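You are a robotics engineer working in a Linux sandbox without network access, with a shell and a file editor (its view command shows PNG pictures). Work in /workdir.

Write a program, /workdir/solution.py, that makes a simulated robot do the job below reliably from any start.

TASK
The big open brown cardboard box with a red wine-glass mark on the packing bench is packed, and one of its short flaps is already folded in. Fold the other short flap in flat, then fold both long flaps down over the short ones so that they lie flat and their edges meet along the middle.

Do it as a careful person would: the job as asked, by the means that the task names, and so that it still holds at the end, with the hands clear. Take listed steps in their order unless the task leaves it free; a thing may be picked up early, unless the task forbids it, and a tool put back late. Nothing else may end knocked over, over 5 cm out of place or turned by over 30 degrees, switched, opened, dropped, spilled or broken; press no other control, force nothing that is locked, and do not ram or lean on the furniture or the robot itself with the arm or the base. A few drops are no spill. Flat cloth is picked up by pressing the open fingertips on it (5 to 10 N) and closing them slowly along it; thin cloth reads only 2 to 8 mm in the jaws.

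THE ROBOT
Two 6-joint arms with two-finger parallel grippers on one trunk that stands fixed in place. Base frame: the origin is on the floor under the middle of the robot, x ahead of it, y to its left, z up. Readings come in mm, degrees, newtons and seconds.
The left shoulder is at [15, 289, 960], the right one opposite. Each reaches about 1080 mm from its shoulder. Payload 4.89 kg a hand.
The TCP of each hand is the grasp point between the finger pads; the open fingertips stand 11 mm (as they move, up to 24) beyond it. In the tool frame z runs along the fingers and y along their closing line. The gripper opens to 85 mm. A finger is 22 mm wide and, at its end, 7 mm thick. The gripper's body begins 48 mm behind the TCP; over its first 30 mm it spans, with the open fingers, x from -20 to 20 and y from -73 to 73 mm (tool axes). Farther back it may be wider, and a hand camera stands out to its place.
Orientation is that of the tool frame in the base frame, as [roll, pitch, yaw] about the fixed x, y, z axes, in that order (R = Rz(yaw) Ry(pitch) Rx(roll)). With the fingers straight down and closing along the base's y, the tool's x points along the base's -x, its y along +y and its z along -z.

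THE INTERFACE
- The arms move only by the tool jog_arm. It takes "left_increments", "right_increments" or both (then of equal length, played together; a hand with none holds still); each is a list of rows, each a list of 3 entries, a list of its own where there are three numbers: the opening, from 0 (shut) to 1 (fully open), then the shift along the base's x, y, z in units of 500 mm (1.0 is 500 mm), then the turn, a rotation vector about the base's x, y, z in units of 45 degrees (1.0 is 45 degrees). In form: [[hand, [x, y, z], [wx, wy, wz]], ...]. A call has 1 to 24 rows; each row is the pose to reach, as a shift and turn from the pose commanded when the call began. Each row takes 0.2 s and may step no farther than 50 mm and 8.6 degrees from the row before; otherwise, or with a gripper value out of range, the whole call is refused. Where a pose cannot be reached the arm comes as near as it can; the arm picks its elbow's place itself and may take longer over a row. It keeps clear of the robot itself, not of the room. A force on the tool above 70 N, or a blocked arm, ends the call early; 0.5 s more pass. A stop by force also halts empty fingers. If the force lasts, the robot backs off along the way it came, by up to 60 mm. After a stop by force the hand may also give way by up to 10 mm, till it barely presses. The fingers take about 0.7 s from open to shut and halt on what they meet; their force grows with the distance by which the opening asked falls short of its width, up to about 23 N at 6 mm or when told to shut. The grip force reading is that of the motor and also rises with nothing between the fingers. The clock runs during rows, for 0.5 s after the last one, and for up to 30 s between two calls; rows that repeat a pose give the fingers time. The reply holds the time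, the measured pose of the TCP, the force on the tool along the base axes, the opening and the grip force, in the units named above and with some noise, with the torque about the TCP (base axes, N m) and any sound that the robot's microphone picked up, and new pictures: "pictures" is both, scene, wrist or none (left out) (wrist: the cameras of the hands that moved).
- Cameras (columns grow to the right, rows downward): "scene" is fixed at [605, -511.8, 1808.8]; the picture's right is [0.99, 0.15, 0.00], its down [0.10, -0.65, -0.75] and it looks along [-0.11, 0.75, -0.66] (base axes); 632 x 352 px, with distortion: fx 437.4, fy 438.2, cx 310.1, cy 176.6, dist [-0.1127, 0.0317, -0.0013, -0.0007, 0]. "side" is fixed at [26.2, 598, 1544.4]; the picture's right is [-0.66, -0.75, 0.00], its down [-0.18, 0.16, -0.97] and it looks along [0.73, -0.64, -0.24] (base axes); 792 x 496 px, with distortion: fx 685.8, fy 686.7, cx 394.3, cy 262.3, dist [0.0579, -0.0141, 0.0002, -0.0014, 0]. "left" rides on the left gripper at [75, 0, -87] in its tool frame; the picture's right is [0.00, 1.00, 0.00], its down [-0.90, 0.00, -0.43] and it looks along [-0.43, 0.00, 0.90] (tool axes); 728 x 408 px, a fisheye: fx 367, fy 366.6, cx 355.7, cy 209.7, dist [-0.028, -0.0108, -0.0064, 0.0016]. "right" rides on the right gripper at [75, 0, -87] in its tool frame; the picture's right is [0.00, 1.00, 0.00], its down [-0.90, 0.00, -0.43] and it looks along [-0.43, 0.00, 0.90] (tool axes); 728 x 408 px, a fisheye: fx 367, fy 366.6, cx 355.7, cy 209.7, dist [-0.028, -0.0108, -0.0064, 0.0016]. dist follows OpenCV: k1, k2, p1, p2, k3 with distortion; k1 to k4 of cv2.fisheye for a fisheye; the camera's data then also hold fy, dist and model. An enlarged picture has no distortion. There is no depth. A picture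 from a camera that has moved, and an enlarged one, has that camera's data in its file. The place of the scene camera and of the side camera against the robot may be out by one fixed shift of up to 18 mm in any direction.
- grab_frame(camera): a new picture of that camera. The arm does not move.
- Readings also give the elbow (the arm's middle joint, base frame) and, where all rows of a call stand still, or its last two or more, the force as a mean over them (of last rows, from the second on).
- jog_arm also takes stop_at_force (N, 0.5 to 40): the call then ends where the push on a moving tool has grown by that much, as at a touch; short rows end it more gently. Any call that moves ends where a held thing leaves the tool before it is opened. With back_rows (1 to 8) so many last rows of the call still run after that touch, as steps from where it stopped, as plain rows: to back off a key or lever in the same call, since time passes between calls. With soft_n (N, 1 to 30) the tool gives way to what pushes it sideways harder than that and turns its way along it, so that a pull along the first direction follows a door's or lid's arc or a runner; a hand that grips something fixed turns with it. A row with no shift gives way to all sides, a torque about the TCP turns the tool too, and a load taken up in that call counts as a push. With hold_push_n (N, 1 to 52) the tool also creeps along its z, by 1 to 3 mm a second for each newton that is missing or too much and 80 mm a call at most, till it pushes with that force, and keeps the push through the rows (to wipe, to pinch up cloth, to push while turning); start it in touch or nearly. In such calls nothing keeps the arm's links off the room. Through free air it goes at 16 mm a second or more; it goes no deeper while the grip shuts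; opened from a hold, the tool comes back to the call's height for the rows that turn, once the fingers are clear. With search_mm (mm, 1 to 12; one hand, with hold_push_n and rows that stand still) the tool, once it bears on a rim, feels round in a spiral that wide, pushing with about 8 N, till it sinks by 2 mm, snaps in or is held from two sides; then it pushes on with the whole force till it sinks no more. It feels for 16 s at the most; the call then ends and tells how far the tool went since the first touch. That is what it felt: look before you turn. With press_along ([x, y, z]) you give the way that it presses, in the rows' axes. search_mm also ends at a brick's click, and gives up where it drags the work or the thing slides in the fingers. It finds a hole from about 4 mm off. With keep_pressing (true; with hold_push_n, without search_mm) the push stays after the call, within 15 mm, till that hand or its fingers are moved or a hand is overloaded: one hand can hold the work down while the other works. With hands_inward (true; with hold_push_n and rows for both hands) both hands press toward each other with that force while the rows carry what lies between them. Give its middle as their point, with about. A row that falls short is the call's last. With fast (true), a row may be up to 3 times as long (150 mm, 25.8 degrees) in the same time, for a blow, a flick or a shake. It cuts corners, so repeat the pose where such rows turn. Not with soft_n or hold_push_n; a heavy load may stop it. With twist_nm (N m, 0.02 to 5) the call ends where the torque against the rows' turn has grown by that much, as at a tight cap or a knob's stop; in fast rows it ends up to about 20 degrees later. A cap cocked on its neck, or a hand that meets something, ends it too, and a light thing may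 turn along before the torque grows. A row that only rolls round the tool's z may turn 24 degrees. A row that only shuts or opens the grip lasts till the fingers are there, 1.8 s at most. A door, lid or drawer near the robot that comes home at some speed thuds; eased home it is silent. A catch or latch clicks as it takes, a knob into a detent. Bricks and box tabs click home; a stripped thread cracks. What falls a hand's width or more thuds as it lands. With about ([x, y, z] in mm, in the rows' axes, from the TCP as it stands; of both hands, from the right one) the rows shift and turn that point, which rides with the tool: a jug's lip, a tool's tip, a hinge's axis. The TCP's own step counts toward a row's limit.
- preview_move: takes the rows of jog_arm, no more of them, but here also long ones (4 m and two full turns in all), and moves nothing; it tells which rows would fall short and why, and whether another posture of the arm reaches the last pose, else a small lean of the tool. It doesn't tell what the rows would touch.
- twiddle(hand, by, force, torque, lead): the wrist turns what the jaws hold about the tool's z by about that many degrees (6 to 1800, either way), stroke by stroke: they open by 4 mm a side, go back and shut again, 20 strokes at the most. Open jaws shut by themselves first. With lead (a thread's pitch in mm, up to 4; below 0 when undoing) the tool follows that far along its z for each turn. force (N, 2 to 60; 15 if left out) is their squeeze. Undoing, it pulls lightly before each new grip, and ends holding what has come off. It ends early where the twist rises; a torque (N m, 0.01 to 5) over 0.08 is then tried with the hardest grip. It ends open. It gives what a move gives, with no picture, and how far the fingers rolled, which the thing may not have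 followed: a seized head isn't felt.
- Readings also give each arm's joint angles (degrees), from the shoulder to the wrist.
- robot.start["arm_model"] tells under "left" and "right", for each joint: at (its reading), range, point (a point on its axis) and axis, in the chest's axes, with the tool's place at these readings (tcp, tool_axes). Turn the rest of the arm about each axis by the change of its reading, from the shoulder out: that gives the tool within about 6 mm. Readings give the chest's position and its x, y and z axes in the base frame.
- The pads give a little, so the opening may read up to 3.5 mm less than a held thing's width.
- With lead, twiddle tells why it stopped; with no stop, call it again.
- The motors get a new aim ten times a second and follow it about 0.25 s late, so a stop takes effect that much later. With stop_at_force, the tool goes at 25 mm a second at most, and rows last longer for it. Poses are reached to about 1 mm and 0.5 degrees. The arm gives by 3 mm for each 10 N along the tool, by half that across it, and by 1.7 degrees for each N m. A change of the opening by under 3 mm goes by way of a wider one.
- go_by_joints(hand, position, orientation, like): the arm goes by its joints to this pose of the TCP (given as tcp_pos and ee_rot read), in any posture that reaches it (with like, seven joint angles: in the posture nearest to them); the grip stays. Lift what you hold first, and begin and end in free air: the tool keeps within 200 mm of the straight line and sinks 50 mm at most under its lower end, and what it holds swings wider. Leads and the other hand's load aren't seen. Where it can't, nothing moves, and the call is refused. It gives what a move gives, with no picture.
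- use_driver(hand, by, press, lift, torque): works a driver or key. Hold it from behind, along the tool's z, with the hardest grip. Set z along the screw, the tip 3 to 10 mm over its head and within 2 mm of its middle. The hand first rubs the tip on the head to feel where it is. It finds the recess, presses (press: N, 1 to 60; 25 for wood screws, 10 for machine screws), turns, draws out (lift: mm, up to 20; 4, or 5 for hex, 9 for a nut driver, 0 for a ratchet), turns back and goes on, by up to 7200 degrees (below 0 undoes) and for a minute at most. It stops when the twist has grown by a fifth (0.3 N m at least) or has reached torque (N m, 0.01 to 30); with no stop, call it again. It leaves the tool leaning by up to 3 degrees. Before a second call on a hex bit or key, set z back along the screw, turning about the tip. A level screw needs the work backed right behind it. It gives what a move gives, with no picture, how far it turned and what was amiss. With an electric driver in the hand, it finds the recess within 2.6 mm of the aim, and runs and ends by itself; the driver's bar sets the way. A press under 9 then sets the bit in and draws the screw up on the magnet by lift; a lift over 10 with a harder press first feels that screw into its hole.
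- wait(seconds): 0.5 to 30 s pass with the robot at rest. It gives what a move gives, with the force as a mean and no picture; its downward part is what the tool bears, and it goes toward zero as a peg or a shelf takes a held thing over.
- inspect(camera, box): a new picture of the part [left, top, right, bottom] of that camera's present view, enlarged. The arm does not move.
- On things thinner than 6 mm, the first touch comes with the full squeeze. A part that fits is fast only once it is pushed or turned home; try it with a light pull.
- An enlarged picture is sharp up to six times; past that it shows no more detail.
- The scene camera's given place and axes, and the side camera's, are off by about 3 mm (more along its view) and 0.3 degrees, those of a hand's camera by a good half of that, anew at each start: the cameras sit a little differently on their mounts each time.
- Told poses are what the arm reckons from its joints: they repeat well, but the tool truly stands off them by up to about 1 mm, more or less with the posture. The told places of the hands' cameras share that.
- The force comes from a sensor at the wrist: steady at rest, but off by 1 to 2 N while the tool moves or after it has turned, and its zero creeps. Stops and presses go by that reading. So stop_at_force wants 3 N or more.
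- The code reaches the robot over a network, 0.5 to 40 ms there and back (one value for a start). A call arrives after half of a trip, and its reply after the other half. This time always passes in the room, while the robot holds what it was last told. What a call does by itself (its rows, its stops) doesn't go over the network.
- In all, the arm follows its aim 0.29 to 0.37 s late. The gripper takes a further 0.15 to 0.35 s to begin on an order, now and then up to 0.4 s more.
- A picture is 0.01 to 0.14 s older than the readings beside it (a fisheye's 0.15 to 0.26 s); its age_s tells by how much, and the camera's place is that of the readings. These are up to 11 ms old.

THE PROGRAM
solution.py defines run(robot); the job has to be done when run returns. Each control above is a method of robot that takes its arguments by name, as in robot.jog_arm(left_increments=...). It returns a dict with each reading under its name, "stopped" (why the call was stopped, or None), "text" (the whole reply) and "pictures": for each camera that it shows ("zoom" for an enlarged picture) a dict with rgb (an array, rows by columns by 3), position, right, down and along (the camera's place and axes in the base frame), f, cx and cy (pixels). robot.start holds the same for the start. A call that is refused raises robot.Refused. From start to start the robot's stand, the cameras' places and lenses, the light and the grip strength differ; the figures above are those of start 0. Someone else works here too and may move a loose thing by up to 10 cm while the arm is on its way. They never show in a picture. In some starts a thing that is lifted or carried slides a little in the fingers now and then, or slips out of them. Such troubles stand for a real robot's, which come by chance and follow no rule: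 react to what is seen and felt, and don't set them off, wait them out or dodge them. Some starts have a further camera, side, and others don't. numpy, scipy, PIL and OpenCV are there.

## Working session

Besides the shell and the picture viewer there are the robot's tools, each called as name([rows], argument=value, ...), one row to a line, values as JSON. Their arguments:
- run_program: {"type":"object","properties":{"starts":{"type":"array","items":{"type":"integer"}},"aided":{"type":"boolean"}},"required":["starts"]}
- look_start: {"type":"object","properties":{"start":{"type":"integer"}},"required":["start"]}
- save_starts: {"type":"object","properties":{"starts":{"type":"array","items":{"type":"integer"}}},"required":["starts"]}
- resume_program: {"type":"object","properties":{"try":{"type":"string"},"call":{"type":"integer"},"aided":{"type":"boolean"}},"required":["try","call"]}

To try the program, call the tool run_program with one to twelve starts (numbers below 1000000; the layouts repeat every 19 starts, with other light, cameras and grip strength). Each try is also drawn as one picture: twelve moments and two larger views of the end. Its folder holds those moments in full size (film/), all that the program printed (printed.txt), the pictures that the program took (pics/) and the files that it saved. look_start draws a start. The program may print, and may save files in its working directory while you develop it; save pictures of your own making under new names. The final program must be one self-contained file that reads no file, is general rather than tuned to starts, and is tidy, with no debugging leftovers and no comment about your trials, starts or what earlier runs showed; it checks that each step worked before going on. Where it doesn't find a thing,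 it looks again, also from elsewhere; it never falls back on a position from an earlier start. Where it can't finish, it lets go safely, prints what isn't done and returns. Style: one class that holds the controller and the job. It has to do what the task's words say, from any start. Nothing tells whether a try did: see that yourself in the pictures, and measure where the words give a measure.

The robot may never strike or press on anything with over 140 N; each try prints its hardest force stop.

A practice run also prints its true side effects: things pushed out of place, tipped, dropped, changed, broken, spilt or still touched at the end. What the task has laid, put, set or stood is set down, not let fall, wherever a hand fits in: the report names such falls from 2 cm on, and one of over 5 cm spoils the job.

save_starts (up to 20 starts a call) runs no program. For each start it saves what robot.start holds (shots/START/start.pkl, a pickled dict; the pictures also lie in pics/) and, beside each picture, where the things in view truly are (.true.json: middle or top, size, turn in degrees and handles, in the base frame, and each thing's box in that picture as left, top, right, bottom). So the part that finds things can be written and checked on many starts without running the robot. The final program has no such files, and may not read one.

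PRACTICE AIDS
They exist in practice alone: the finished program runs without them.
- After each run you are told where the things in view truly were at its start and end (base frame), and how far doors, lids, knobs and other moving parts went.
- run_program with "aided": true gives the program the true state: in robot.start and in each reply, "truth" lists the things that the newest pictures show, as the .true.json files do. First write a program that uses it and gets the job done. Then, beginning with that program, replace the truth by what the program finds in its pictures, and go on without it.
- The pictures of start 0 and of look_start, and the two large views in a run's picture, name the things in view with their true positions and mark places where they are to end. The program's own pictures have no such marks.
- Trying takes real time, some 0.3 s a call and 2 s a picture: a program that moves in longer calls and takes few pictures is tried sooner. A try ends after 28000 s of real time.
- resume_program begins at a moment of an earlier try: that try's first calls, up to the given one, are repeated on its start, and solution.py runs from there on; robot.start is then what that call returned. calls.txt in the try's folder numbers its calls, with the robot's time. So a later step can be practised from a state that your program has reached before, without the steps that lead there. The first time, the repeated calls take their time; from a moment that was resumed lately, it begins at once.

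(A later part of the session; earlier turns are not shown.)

View /workdir/m_scene.png

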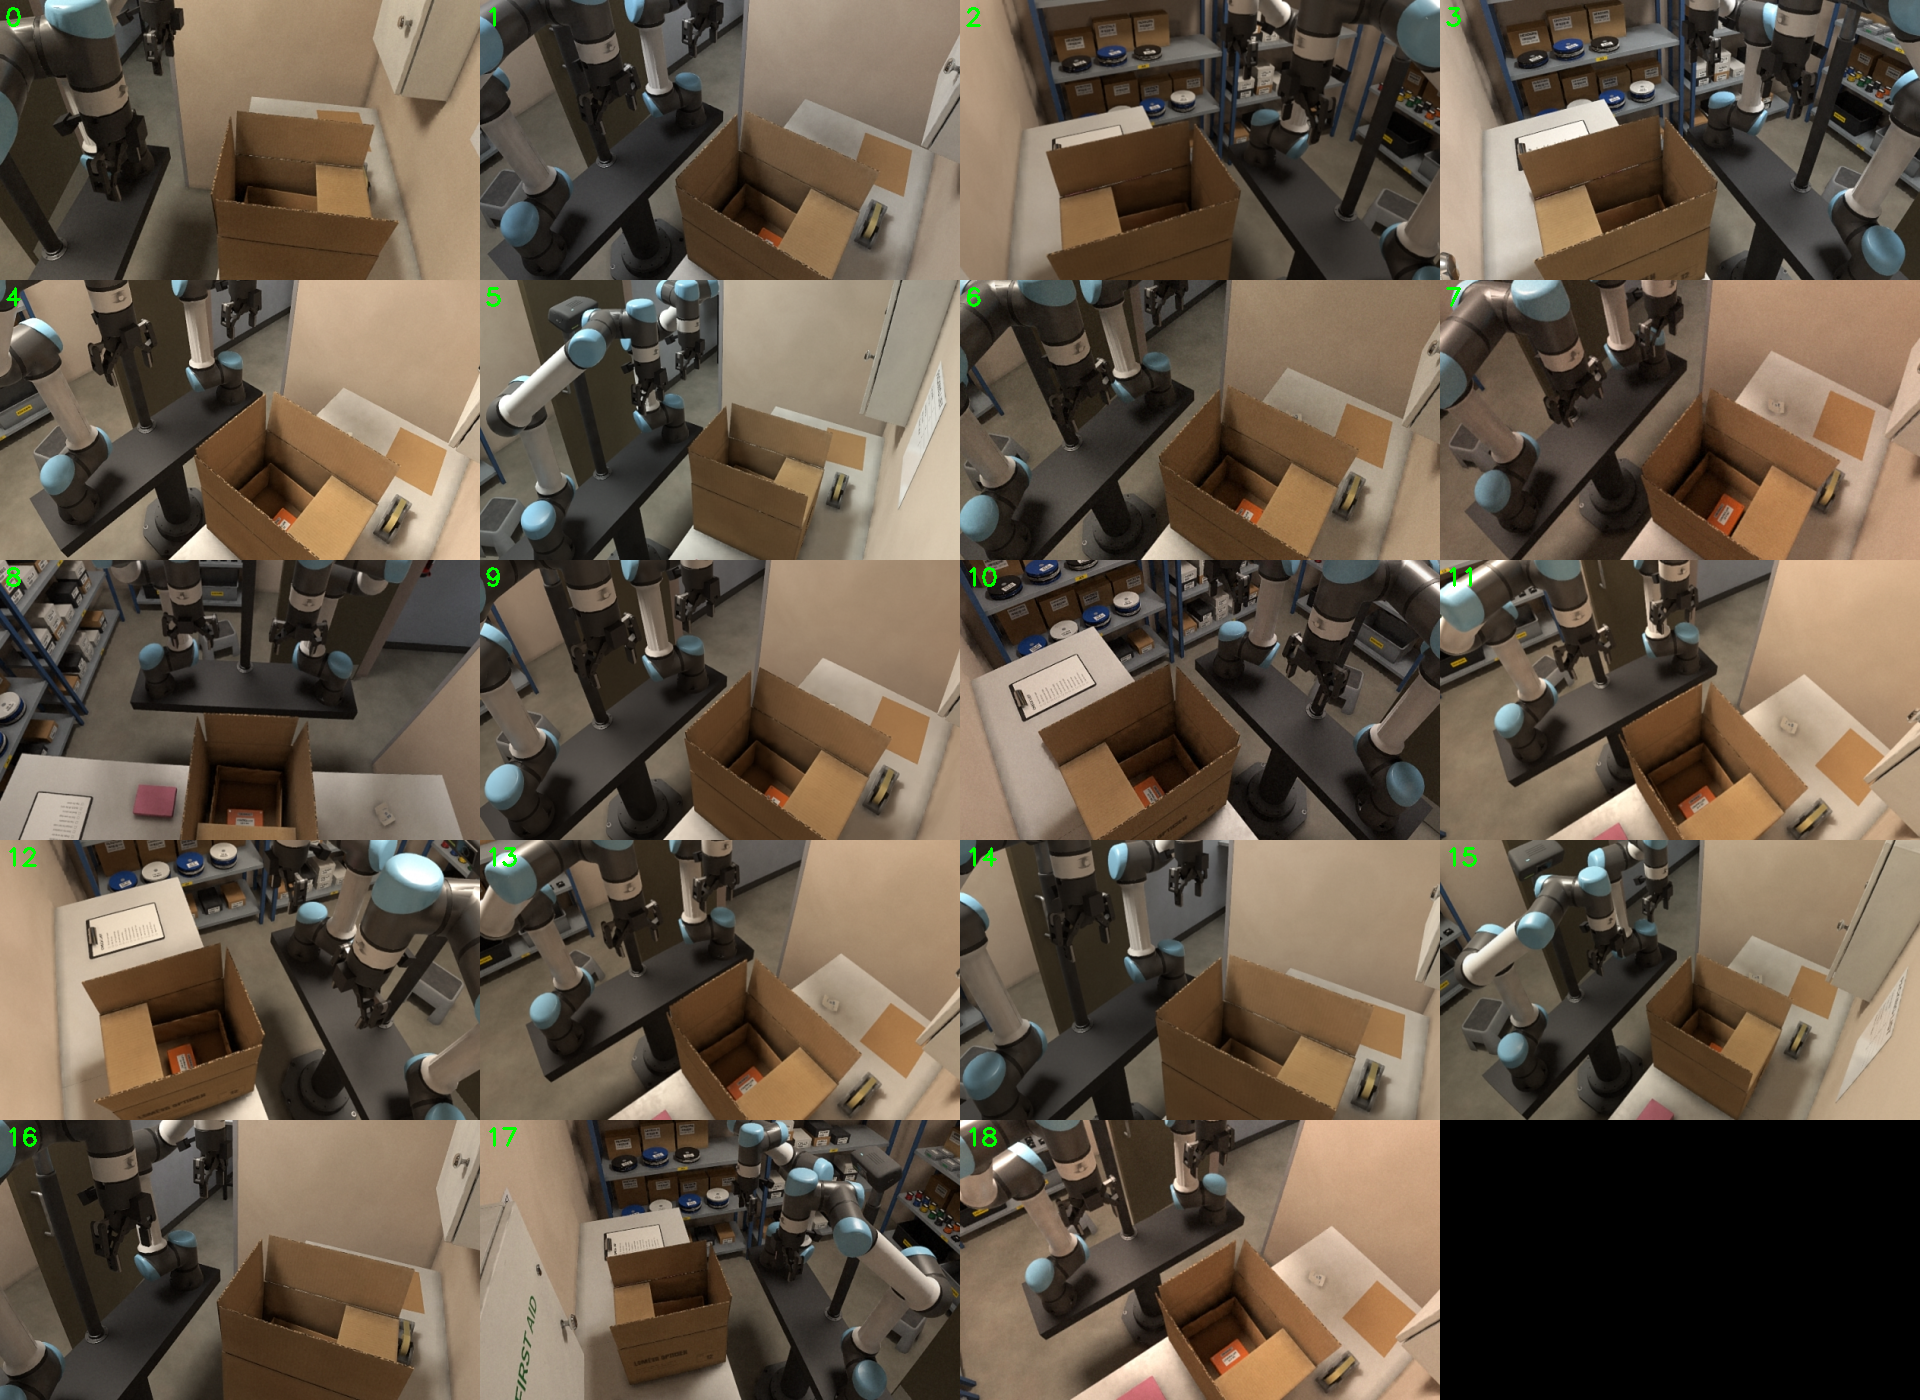

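View /workdir/m_left.png

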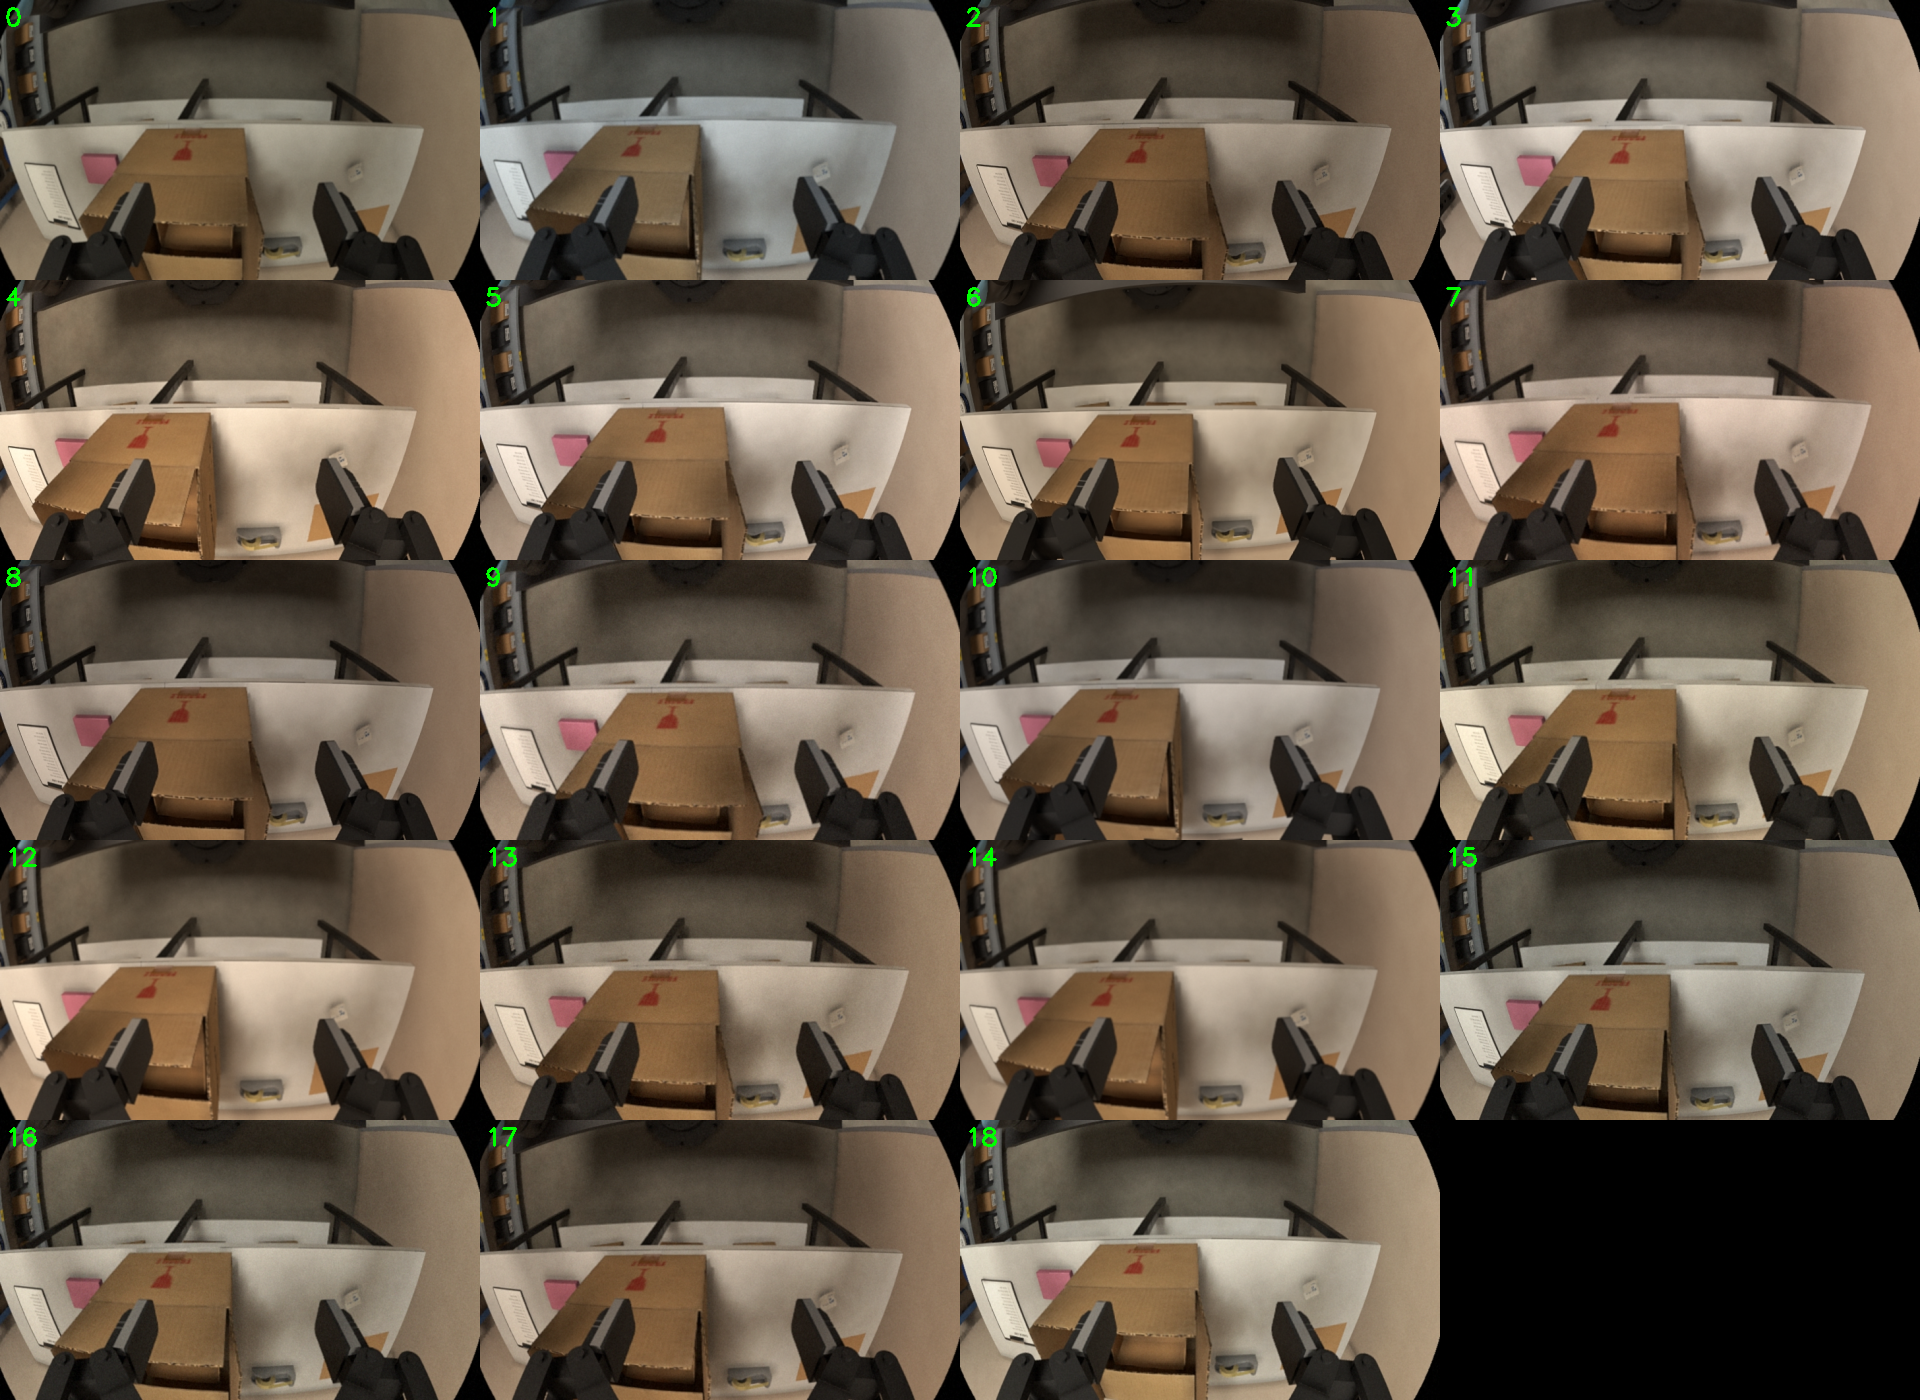

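View /workdir/m_side.png

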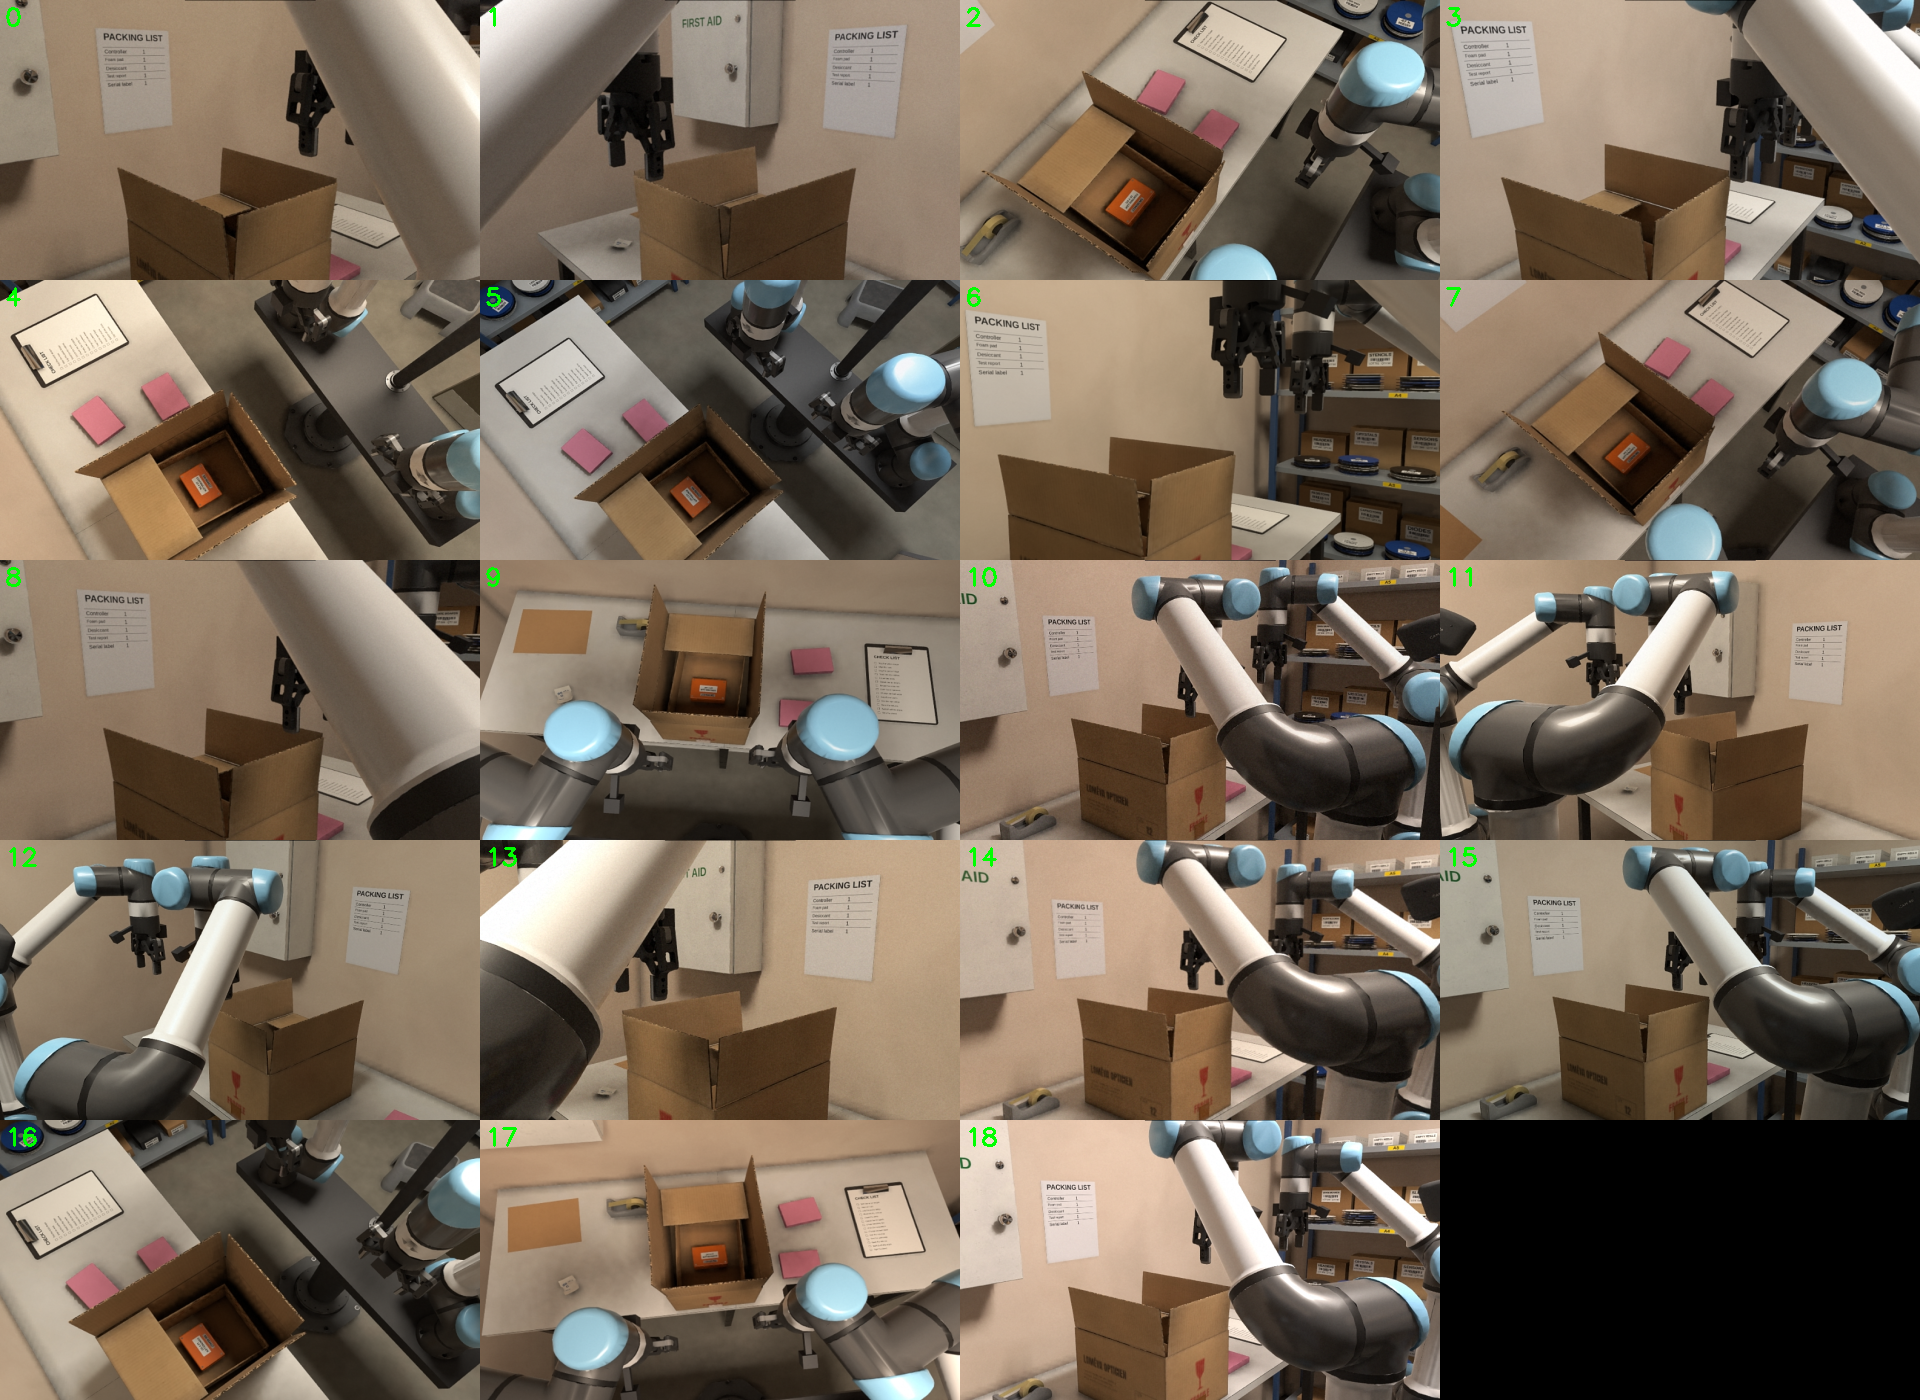

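```bash
mkdir -p /workdir/dev; cd /workdir; cat > dev/base.py <<'E'
import numpy as np, pickle
from scipy.spatial.transform import Rotation as Rot, Slerp
DOWN=Rot.from_euler('xyz',[180,0,180],degrees=True)
def rv(axis,deg): return Rot.from_rotvec(np.radians(deg)*np.array(axis,float))
class C:
    def __init__(s,robot):
        s.r=robot; s.last=robot.start; s.sync(); s.grip={h:min(1,s.last[h+'_width']/85) for h in('left','right')}
        s.grip={h:(0. if g<.1 else g) for h,g in s.grip.items()}
    def sync(s):
        s.pose={h:(np.array(s.last[h+'_tcp_pos'],float),Rot.from_euler('xyz',s.last[h+'_ee_rot'],degrees=True)) for h in('left','right')}
    def move(s,paths,step=40,turn=8,pictures='none',**kw):
        n=len(next(iter(paths.values())))
        cur=dict(s.pose); rows={h:[] for h in paths}
        for i in range(n):
            k=1
            for h in paths:
                p,R=paths[h][i]
                k=max(k,int(np.ceil(np.linalg.norm(p-cur[h][0])/step)),int(np.ceil(np.degrees((R*cur[h][1].inv()).magnitude())/turn)))
            for h in paths:
                p,R=paths[h][i]; p=np.array(p,float); p0,R0=cur[h]; w=(R*R0.inv()).as_rotvec()
                rows[h]+=[(p0+(p-p0)*j/k,Rot.from_rotvec(w*j/k)*R0) for j in range(1,k+1)]
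                cur[h]=(p,R)
        N=len(next(iter(rows.values())))
        for a in range(0,N,24):
            args={}
            for h in paths:
                p0,R0=s.pose[h]
                args[h+'_increments']=[[float(s.grip[h]),((p-p0)/500).tolist(),(np.degrees((R*R0.inv()).as_rotvec())/45).tolist()] for p,R in rows[h][a:a+24]]
            s.last=s.r.jog_arm(**args,pictures=pictures if a+24>=N else 'none',**kw)
            if s.last['stopped']:
                print('STOP',s.last['stopped']); s.sync(); return s.last
            for h in paths: s.pose[h]=rows[h][a:a+24][-1]
        return s.last
    def rep(s,tag,r=None):
        r=r or s.last
        print(tag,'t',r.get('clock'),*[f"{h[0]} {r.get(h+'_tcp_pos')} F{r.get(h+'_force')}" for h in('left','right')],[(t['name'][14:],t.get('now')) for t in things(r)])
def things(r):
    t=r.get('truth') or []
    return t['things'] if isinstance(t,dict) else t
E
cat > dev/e1.py <<'E'
def run(robot):
    c=C(robot); print(robot.start.get('truth'))
    T={t['name'][14:]:t for t in things(robot.start)}
    pv=np.array(T['right flap']['pivot']); y0=pv[1]
    look=rv([0,1,0],-25)*DOWN
    r=c.move({'left':[(np.array([480,170,1520.]),look)],'right':[(np.array([480,-170,1520.]),look)]},pictures='both'); c.rep('look'); print(r['text'])
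    c.grip['right']=0
    R=rv([0,1,0],-20)*DOWN
    def P(a,rad=100,off=0):
        a=np.radians(a); u=np.array([-np.sin(a),0,np.cos(a)]); n=np.array([-np.cos(a),0,-np.sin(a)])
        M=R.as_matrix(); corners=np.array([[x,y,22] for x in(-11,11) for y in(-7,7)])@M.T
        tip=M[:,2]*22
        d=-(corners@n).min()
        return pv+u*(rad-tip@u)+n*(d+2.5+off)
    c.move({'left':[(np.array([380,300,1450.]),look)],'right':[(np.array([400,y0,1350.]),R)]}); c.rep('pre')
    c.move({'right':[(P(5,off=30),R)]},pictures='both'); c.rep('pre2')
    for a0,a1 in((5,-20),(-20,-50),(-50,-75),(-75,-85)):
        c.move({'right':[(P(a),R) for a in np.linspace(a0,a1,6)]+[(P(a1),R)]*2},step=12,pictures='scene'); c.rep(f'a{a1}')
    r=c.move({'right':[(P(-90,off=-8),R)]},step=3,stop_at_force=6,pictures='both'); c.rep('press'); print(r['text'])
    c.rep('w',robot.wait(seconds=1))
    c.move({'right':[(P(a),R) for a in np.linspace(-85,-60,6)]},step=12,pictures='scene'); c.rep('back60')
    c.move({'right':[(P(a),R) for a in np.linspace(-60,20,6)]},step=12,pictures='scene'); c.rep('back20')
    for i in range(3):
        robot.wait(seconds=5); c.rep('w',robot.grab_frame(camera='scene'))
E
cat dev/base.py dev/e1.py > solution.py
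```

```text
(no output)
```

run_program(starts=[0], aided=true)

```text
start 0: the program ran to its end; ended at 41 s after 17 calls; force stops 0; side effects: none; picture: runs/002_start0/film.png
truly, at the start (base frame, mm): cardboard box right flap middle [507.0, 70.0, 1196.0], turned to 5.0 degrees (shut -90.0, open 60.0); cardboard box front flap middle [700.0, 214.0, 1200.0], turned to 6.0 degrees (shut -90.0, open 60.0); cardboard box back flap middle [700.0, -71.0, 1200.0], turned to 4.0 degrees (shut -90.0, open 60.0)
truly, at the end (base frame, mm): cardboard box right flap middle [581.0, 70.0, 1127.0], turned to -90.0 degrees (shut -90.0, open 60.0); cardboard box front flap middle [700.0, 214.0, 1200.0], turned to 6.0 degrees (shut -90.0, open 60.0); cardboard box back flap middle [700.0, -72.0, 1200.0], turned to 4.0 degrees (shut -90.0, open 60.0); cardboard box middle [700.0, 70.0, 1013.0], turned -180.0 degrees; cardboard box left flap middle [818.0, 70.0, 1127.0], turned to -90.0 degrees (shut -90.0, open 60.0); shipping carton middle [700.0, 70.0, 966.0], turned 177.0 degrees; controller unit middle [700.0, 70.0, 930.0], turned 90.0 degrees
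truly, parts that move: cardboard box right flap turns from -90 (shut) to 60 (open) degrees: 5 at the start, -90 to 5 on the way, -90 at the end; cardboard box front flap turns from -90 (shut) to 60 (open) degrees: 6 at the start, 6 to 6 on the way, 6 at the end; cardboard box back flap turns from -90 (shut) to 60 (open) degrees: 4 at the start, 4 to 4 on the way, 4 at the end; cardboard box left flap turns from -90 (shut) to 60 (open) degrees: -90 at the start, -90 to -90 on the way, -90 at the end
None)]
STOP stopped in row 6 (right hand): the force on the tool changed by as much as was asked; the commanded pose now lies on the row's line, as far along as the tool got
press t 16.7 l [380.2, 299.6, 1449.5] F[1.0, 1.2, -0.2] r [604.6, 69.9, 1155.0] F[0.6, 0.1, 0.7] [('right flap', -90.0), ('front flap', 6.0), ('back flap', 4.0), ('', None), ('left flap', -90.0), ('n', None), ('t', None), ('m pad', None)]
clock: 16.7
left_tcp_pos: [380.2, 299.6, 1449.5]
left_ee_rot: [-180.0, 25.0, 180.0]
left_force: [1.0, 1.2, -0.2]
left_wrist_torque: [-0.15, 0.09, -0.02]
left_width: 85.2
left_grip_force: 0.1
left_joint angles: [-3.6, -22.3, 0.0, 68.1, 70.7, 88.5, -3.3]
left_elbow: [-101.0, 403.1, 1353.1]
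right_tcp_pos: [604.6, 69.9, 1155.0]
right_ee_rot: [179.9, 20.1, -179.9]
right_force: [0.6, 0.1, 0.7]
right_wrist_torque: [0.0, 0.03, 0.0]
right_width: 0.0
right_grip_force: 12.6
right_joint angles: [35.2, 23.8, 0.0, 65.5, 106.0, 101.3, 33.4]
right_elbow: [196.2, -315.0, 1349.2]
right joints allow a turn about the tool's z of: [140.0, -200.0]
chest position: [0.0, -0.2, 960.0]
chest axes: [[1.0, 0.0, 0.0], [0.0, 1.0, 0.0], [0.0, 0.0, 1.0]]
heard: thud
stopped in row 6 (right hand): the force on the tool changed by as much as was asked; the commanded pose now lies on the row's line, as far along as the tool got
w t 18.2 l [380.2, 299.6, 1449.5] F[1.0, 1.0, -0.3] r [604.5, 69.9, 1155.1] F[0.7, 0.1, 0.4] [('right flap', -90.0), ('front flap', 6.0), ('back flap', 4.0), ('', None), ('left flap', -90.0), ('n', None), ('t', None), ('m pad', None)]
back60 t 20.1 l [380.3, 299.6, 1449.5] F[1.4, 1.4, -0.9] r [589.7, 69.8, 1201.4] F[0.8, 0.0, -0.3] [('right flap', -90.0), ('front flap', 6.0), ('back flap', 4.0), ('left flap', -90.0), ('', None), ('n', None), ('t', None), ('m pad', None)]
back20 t 24.0 l [380.2, 299.6, 1449.5] F[1.1, 1.4, -0.5] r [459.1, 69.7, 1236.7] F[0.4, 0.0, -0.5] [('right flap', -90.0), ('front flap', 6.0), ('back flap', 4.0), ('', None), ('left flap', -90.0), ('n', None), ('t', None)]
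w t None l None FNone r None FNone [('right flap', -90.0), ('front flap', 6.0), ('back flap', 4.0), ('', None), ('left flap', -90.0), ('n', None), ('t', None)]
w t None l None FNone r None FNone [('right flap', -90.0), ('front flap', 6.0), ('back flap', 4.0), ('', None), ('left flap', -90.0), ('n', None), ('t', None)]
w t None l None FNone r None FNone [('right flap', -90.0), ('front flap', 6.0), ('back flap', 4.0), ('', None), ('left flap', -90.0), ('n', None), ('t', None)]
```

```bash
cd /workdir/runs/002_start0; ls . film pics; cat calls.txt; head -c 7000 printed.txt
```

```text
.:
calls.txt
film
film.png
pics
printed.txt
solution.py

film:
00_0s.png
01_2s.png
02_8s.png
03_10s.png
04_15s.png
05_17s.png
06_24s.png
07_30s.png
08_35s.png
09_35s.png
10_41s.png
11_41s.png

pics:
000_left.json
000_left.png
000_right.json
000_right.png
000_scene.json
000_scene.png
000_side.json
000_side.png
001_left.json
001_left.png
001_right.json
001_right.png
001_scene.json
001_scene.png
003_right.json
003_right.png
003_scene.json
003_scene.png
004_scene.json
004_scene.png
005_scene.json
005_scene.png
006_scene.json
006_scene.png
007_scene.json
007_scene.png
008_right.json
008_right.png
008_scene.json
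008_scene.png
010_scene.json
010_scene.png
011_scene.json
011_scene.png
014_scene.json
014_scene.png
017_scene.json
017_scene.png
020_scene.json
020_scene.png
1 1.8 s jog_arm
2 4.1 s jog_arm
3 5.4 s jog_arm
4 8.1 s jog_arm
5 10.4 s jog_arm
6 12.7 s jog_arm
7 15.0 s jog_arm
8 16.7 s jog_arm
9 18.2 s wait
10 20.1 s jog_arm
11 24.0 s jog_arm
12 29.5 s wait
13 29.5 s grab_frame
14 35.1 s wait
15 35.1 s grab_frame
16 40.6 s wait
17 40.6 s grab_frame
[{'name': 'cardboard box right flap', 'centre': [507.0, 70.0, 1196.0], 'handles': [[502.0, 70.0, 1258.0]], 'moves': 'turns', 'axis': [0.0, -1.0, 0.0], 'pivot': [513.0, 70.0, 1127.0], 'now': 5.0, 'shut_open': [-90.0, 60.0]}, {'name': 'cardboard box front flap', 'centre': [700.0, 214.0, 1200.0], 'handles': [[700.0, 221.0, 1261.0]], 'moves': 'turns', 'axis': [-1.0, 0.0, 0.0], 'pivot': [700.0, 207.0, 1132.0], 'now': 6.0, 'shut_open': [-90.0, 60.0]}, {'name': 'cardboard box back flap', 'centre': [700.0, -71.0, 1200.0], 'handles': [[700.0, -76.0, 1262.0]], 'moves': 'turns', 'axis': [1.0, 0.0, 0.0], 'pivot': [700.0, -67.0, 1132.0], 'now': 4.0, 'shut_open': [-90.0, 60.0]}]
look t 1.8 l [480.4, 169.9, 1519.8] F[0.6, 1.2, -0.5] r [479.8, -170.7, 1519.4] F[-0.9, -0.9, 0.2] [('right flap', 5.0), ('front flap', 6.0), ('back flap', 4.0)]
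clock: 1.8
left_tcp_pos: [480.4, 169.9, 1519.8]
left_ee_rot: [179.9, 24.9, -180.0]
left_force: [0.6, 1.2, -0.5]
left_wrist_torque: [-0.17, 0.01, -0.03]
left_width: 85.2
left_grip_force: 0.0
left_joint angles: [18.8, 8.4, 0.0, 27.1, 59.2, 97.8, 17.2]
left_elbow: [117.1, 392.9, 1379.9]
right_tcp_pos: [479.8, -170.7, 1519.4]
right_ee_rot: [180.0, 24.8, -179.8]
right_force: [-0.9, -0.9, 0.2]
right_wrist_torque: [0.09, -0.08, 0.07]
right_width: 85.2
right_grip_force: 0.2
right_joint angles: [18.7, 8.3, 0.0, 27.3, 59.3, 97.6, 16.9]
right_elbow: [116.0, -394.0, 1381.1]
left joints allow a turn about the tool's z of: [190.0, -150.0]
right joints allow a turn about the tool's z of: [150.0, -190.0]
chest position: [0.1, -0.3, 960.0]
chest axes: [[1.0, 0.0, -0.0001], [0.0, 1.0, 0.0001], [0.0001, -0.0001, 1.0]]
pre t 4.1 l [380.1, 299.8, 1449.5] F[0.9, 1.5, -0.3] r [399.6, 70.0, 1349.4] F[0.4, -0.7, -0.1] [('right flap', 5.0), ('front flap', 6.0), ('back flap', 4.0)]
pre2 t 5.4 l [380.2, 299.6, 1449.5] F[0.8, 1.4, 0.0] r [453.3, 69.7, 1243.9] F[-0.7, -0.8, -0.1] [('right flap', 5.0), ('front flap', 6.0), ('back flap', 4.0), ('', None), ('left flap', -90.0), ('n', None), ('t', None)]
a-20 t 8.1 l [380.3, 299.6, 1449.5] F[1.1, 1.4, 0.0] r [529.3, 69.7, 1245.4] F[-0.7, -0.1, 0.1] [('right flap', -20.1), ('front flap', 6.0), ('back flap', 4.0), ('left flap', -90.0), ('', None), ('n', None), ('t', None)]
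a-50 t 10.4 l [380.2, 299.6, 1449.5] F[1.1, 1.3, 0.0] r [578.3, 69.7, 1216.3] F[-0.6, -0.2, 0.5] [('right flap', -50.8), ('front flap', 6.0), ('back flap', 4.0), ('left flap', -90.0), ('', None), ('n', None), ('t', None), ('m pad', None)]
a-75 t 12.7 l [380.3, 299.6, 1449.5] F[1.1, 1.4, 0.0] r [601.5, 69.5, 1176.3] F[-0.1, -0.6, 0.2] [('right flap', -76.1), ('front flap', 6.0), ('back flap', 4.0), ('left flap', -90.0), ('', None), ('n', None), ('t', None), ('m pad', None)]
a-85 t 15.0 l [380.2, 299.6, 1449.5] F[0.9, 1.3, -0.5] r [604.8, 70.1, 1161.4] F[-0.6, -0.3, 0.4] [('right flap', -85.9), ('front flap', 6.0), ('back flap', 4.0), ('', None), ('left flap', -90.0), ('n', None), ('t', None), ('m pad', None)]
STOP stopped in row 6 (right hand): the force on the tool changed by as much as was asked; the commanded pose now lies on the row's line, as far along as the tool got
press t 16.7 l [380.2, 299.6, 1449.5] F[1.0, 1.2, -0.2] r [604.6, 69.9, 1155.0] F[0.6, 0.1, 0.7] [('right flap', -90.0), ('front flap', 6.0), ('back flap', 4.0), ('', None), ('left flap', -90.0), ('n', None), ('t', None), ('m pad', None)]
clock: 16.7
left_tcp_pos: [380.2, 299.6, 1449.5]
left_ee_rot: [-180.0, 25.0, 180.0]
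left_force: [1.0, 1.2, -0.2]
left_wrist_torque: [-0.15, 0.09, -0.02]
left_width: 85.2
left_grip_force: 0.1
left_joint angles: [-3.6, -22.3, 0.0, 68.1, 70.7, 88.5, -3.3]
left_elbow: [-101.0, 403.1, 1353.1]
right_tcp_pos: [604.6, 69.9, 1155.0]
right_ee_rot: [179.9, 20.1, -179.9]
right_force: [0.6, 0.1, 0.7]
right_wrist_torque: [0.0, 0.03, 0.0]
right_width: 0.0
right_grip_force: 12.6
right_joint angles: [35.2, 23.8, 0.0, 65.5, 106.0, 101.3, 33.4]
right_elbow: [196.2, -315.0, 1349.2]
right joints allow a turn about the tool's z of: [140.0, -200.0]
chest position: [0.0, -0.2, 960.0]
chest axes: [[1.0, 0.0, 0.0], [0.0, 1.0, 0.0], [0.0, 0.0, 1.0]]
heard: thud
stopped in row 6 (right hand): the force on the tool changed by as much as was asked; the commanded pose now lies on the row's line, as far along as the tool got
w t 18.2 l [380.2, 299.6, 1449.5] F[1.0, 1.0, -0.3] r [604.5, 69.9, 1155.1] F[0.7, 0.1, 0.4] [('right flap', -90.0), ('front flap', 6.0), ('back flap', 4.0), ('', None), ('left flap', -90.0), ('n', None), ('t', None), ('m pad', None)]
back60 t 20.1 l [380.3, 299.6, 1449.5] F[1.4, 1.4, -0.9] r [589.7, 69.8, 1201.4] F[0.8, 0.0, -0.3] [('right flap', -90.0), ('front flap', 6.0), ('back flap', 4.0), ('left flap', -90.0), ('', None), ('n', None), ('t', None), ('m pad', None)]
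back20 t 24.0 l [380.2, 299.6, 1449.5] F[1.1, 1.4, -0.5] r [459.1, 69.7, 1236.7] F[0.4, 0.0, -0.5] [('right flap', -90.0), ('front flap', 6.0), ('back flap', 4.0), ('', None), ('left flap', -90.0), ('n', None), ('t', None)]
w t None l None FNone r None FNone [('right flap', -90.0), ('front flap', 6.0), ('back flap', 4.0), ('', None), ('left flap', -90.0), ('n', None), ('t', None)]
w t None l None FNone r None FNone [('right flap', -90.0), ('front flap', 6.0), ('back flap', 4.0), ('', None), ('left flap', -90.0), ('n', None), ('t', None)]
w t None l None FNone r None FNone [('right flap', -90.0), ('front flap', 6.0), ('back flap', 4.0), ('', None), ('left flap', -90.0), ('n', None), ('t', None)]
```

View /workdir/runs/002_start0/film.png

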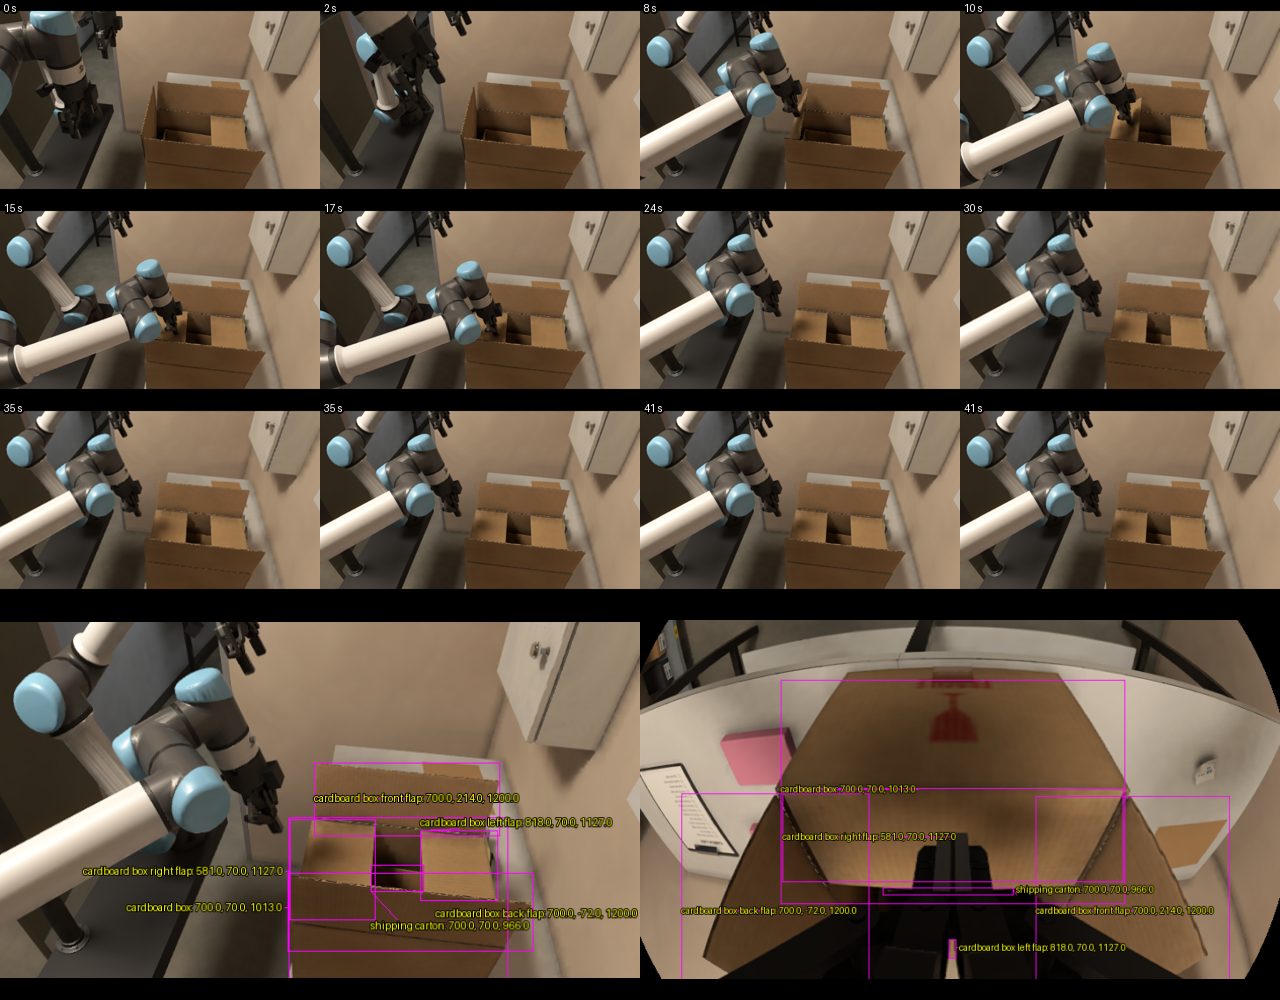

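```bash
cd /workdir/runs/002_start0/pics; python3 -c "
import cv2,numpy as np
a=[cv2.imread(f) for f in ['001_left.png','001_right.png','003_right.png','008_right.png']]
cv2.imwrite('/workdir/v.png',np.vstack([np.hstack(a[:2]),np.hstack(a[2:])]))"; cat 001_left.json
```

```text
{"position": [375.8, 170.1, 1568.3], "right": [0.0008, 1.0, 0.0009], "down": [0.6386, -0.0011, 0.7695], "along": [0.7695, -0.0, -0.6386], "f": 367.0, "cx": 355.7, "cy": 209.7, "fy": 366.6, "dist": [-0.028, -0.0108, -0.0064, 0.0016], "model": "fisheye", "age_s": 0.206}
```

View /workdir/v.png

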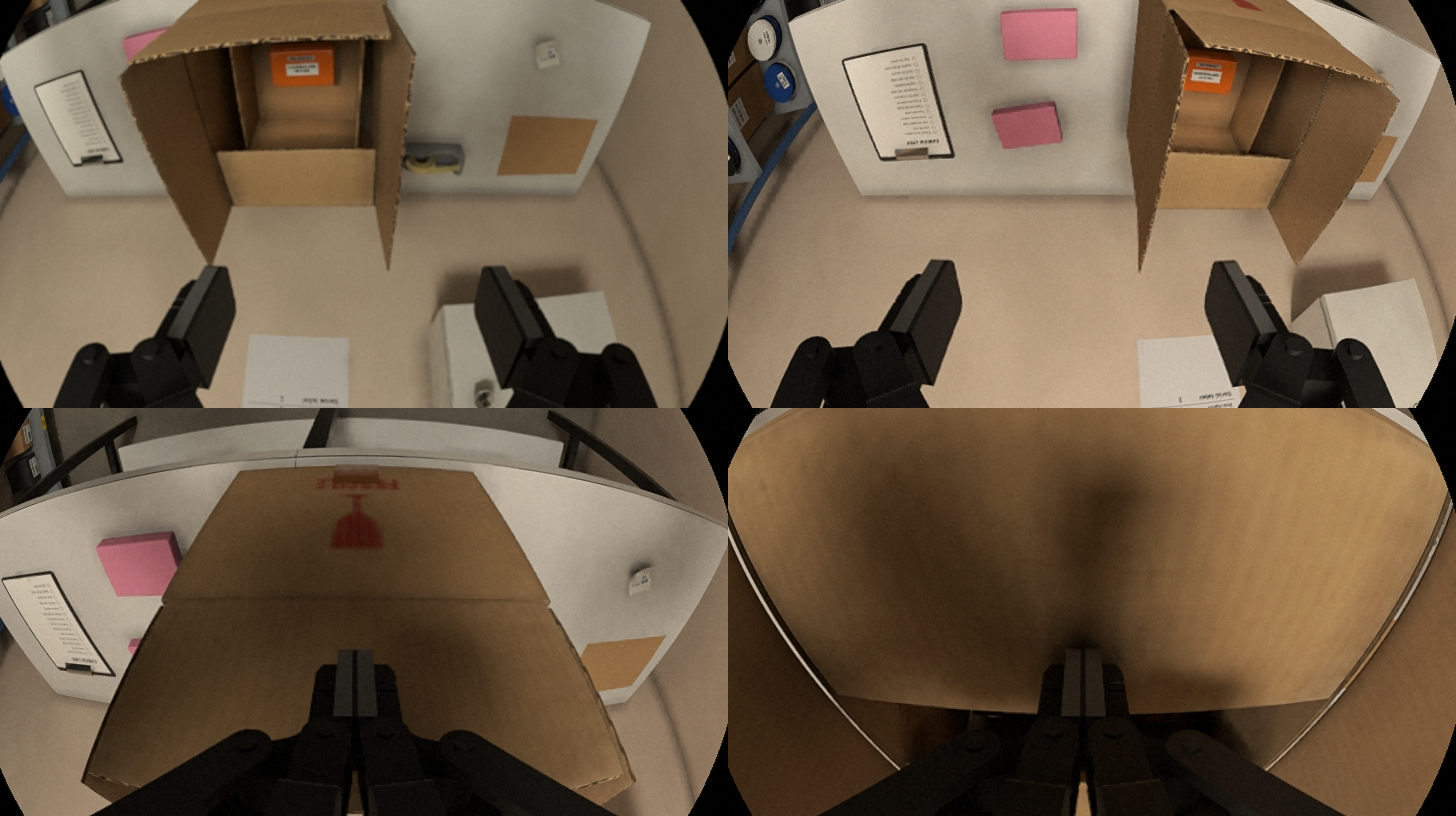

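```bash
cd /workdir; cat > dev/e2.py <<'E'
def run(robot):
    c=C(robot)
    T={t['name'][14:]:t for t in things(robot.start)}
    for t in things(robot.start): print(t)
    look=rv([0,1,0],-20)*DOWN
    L={'left':(np.array([440,200,1520.]),look),'right':(np.array([440,-130,1520.]),look)}
    c.grip={'left':1,'right':1}
    c.move({'right':[(np.array([440,0,1400.]),look)]})
    r=c.move({h:[L[h]] for h in L},pictures='both'); c.rep('look')
    for h,name,sg in(('left','front flap',1),('right','back flap',-1)):
        pv=np.array(T[name]['pivot'])-[40,0,0]
        c.grip[h]=0
        R=rv([1,0,0],-20*sg)*rv([0,1,0],-20)*DOWN
        def P(a,rad=100,off=0):
            a=np.radians(a); u=np.array([0,sg*np.sin(a),np.cos(a)]); n=np.array([0,sg*np.cos(a),-np.sin(a)])
            M=R.as_matrix(); corners=np.array([[x,y,24] for x in(-11,11) for y in(-7,7)])@M.T
            tip=M[:,2]*24
            d=-(corners@n).min()
            return pv+u*(rad-tip@u)+n*(d+2.+off)
        c.move({h:[(P(6,off=40)+[0,0,100],R)]}); c.rep('pre')
        r=c.move({h:[(P(6,off=40),R)]},pictures='both'); c.rep('pre2'); print(r[h+'_joint angles'])
        for a0,a1 in((5,-50),(-50,-85)):
            c.move({h:[(P(a),R) for a in np.linspace(a0,a1,10)]+[(P(a1),R)]*2},step=12,pictures='scene'); c.rep(f'a{a1}')
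        r=c.move({h:[(P(-90,off=-8),R)]},step=1.2,stop_at_force=5,pictures='both'); c.rep('press'); print(r['text'], P(-90))
        c.rep('w',robot.wait(seconds=1))
        for k in range(3):
            p=c.pose[h][0]-[0,0,1]
            c.move({h:[(p,R)]*3}); c.rep('deeper')
        c.move({h:[(P(-90,off=170),R)]},pictures='scene'); c.rep('up')
        c.grip[h]=1
        r=c.move({h:[L[h]] for h in L},pictures='both'); c.rep('look')
    for i in range(2):
        robot.wait(seconds=15); c.rep('w',robot.grab_frame(camera='scene'))
E
cat dev/base.py dev/e2.py > solution.py
```

```text
(no output)
```

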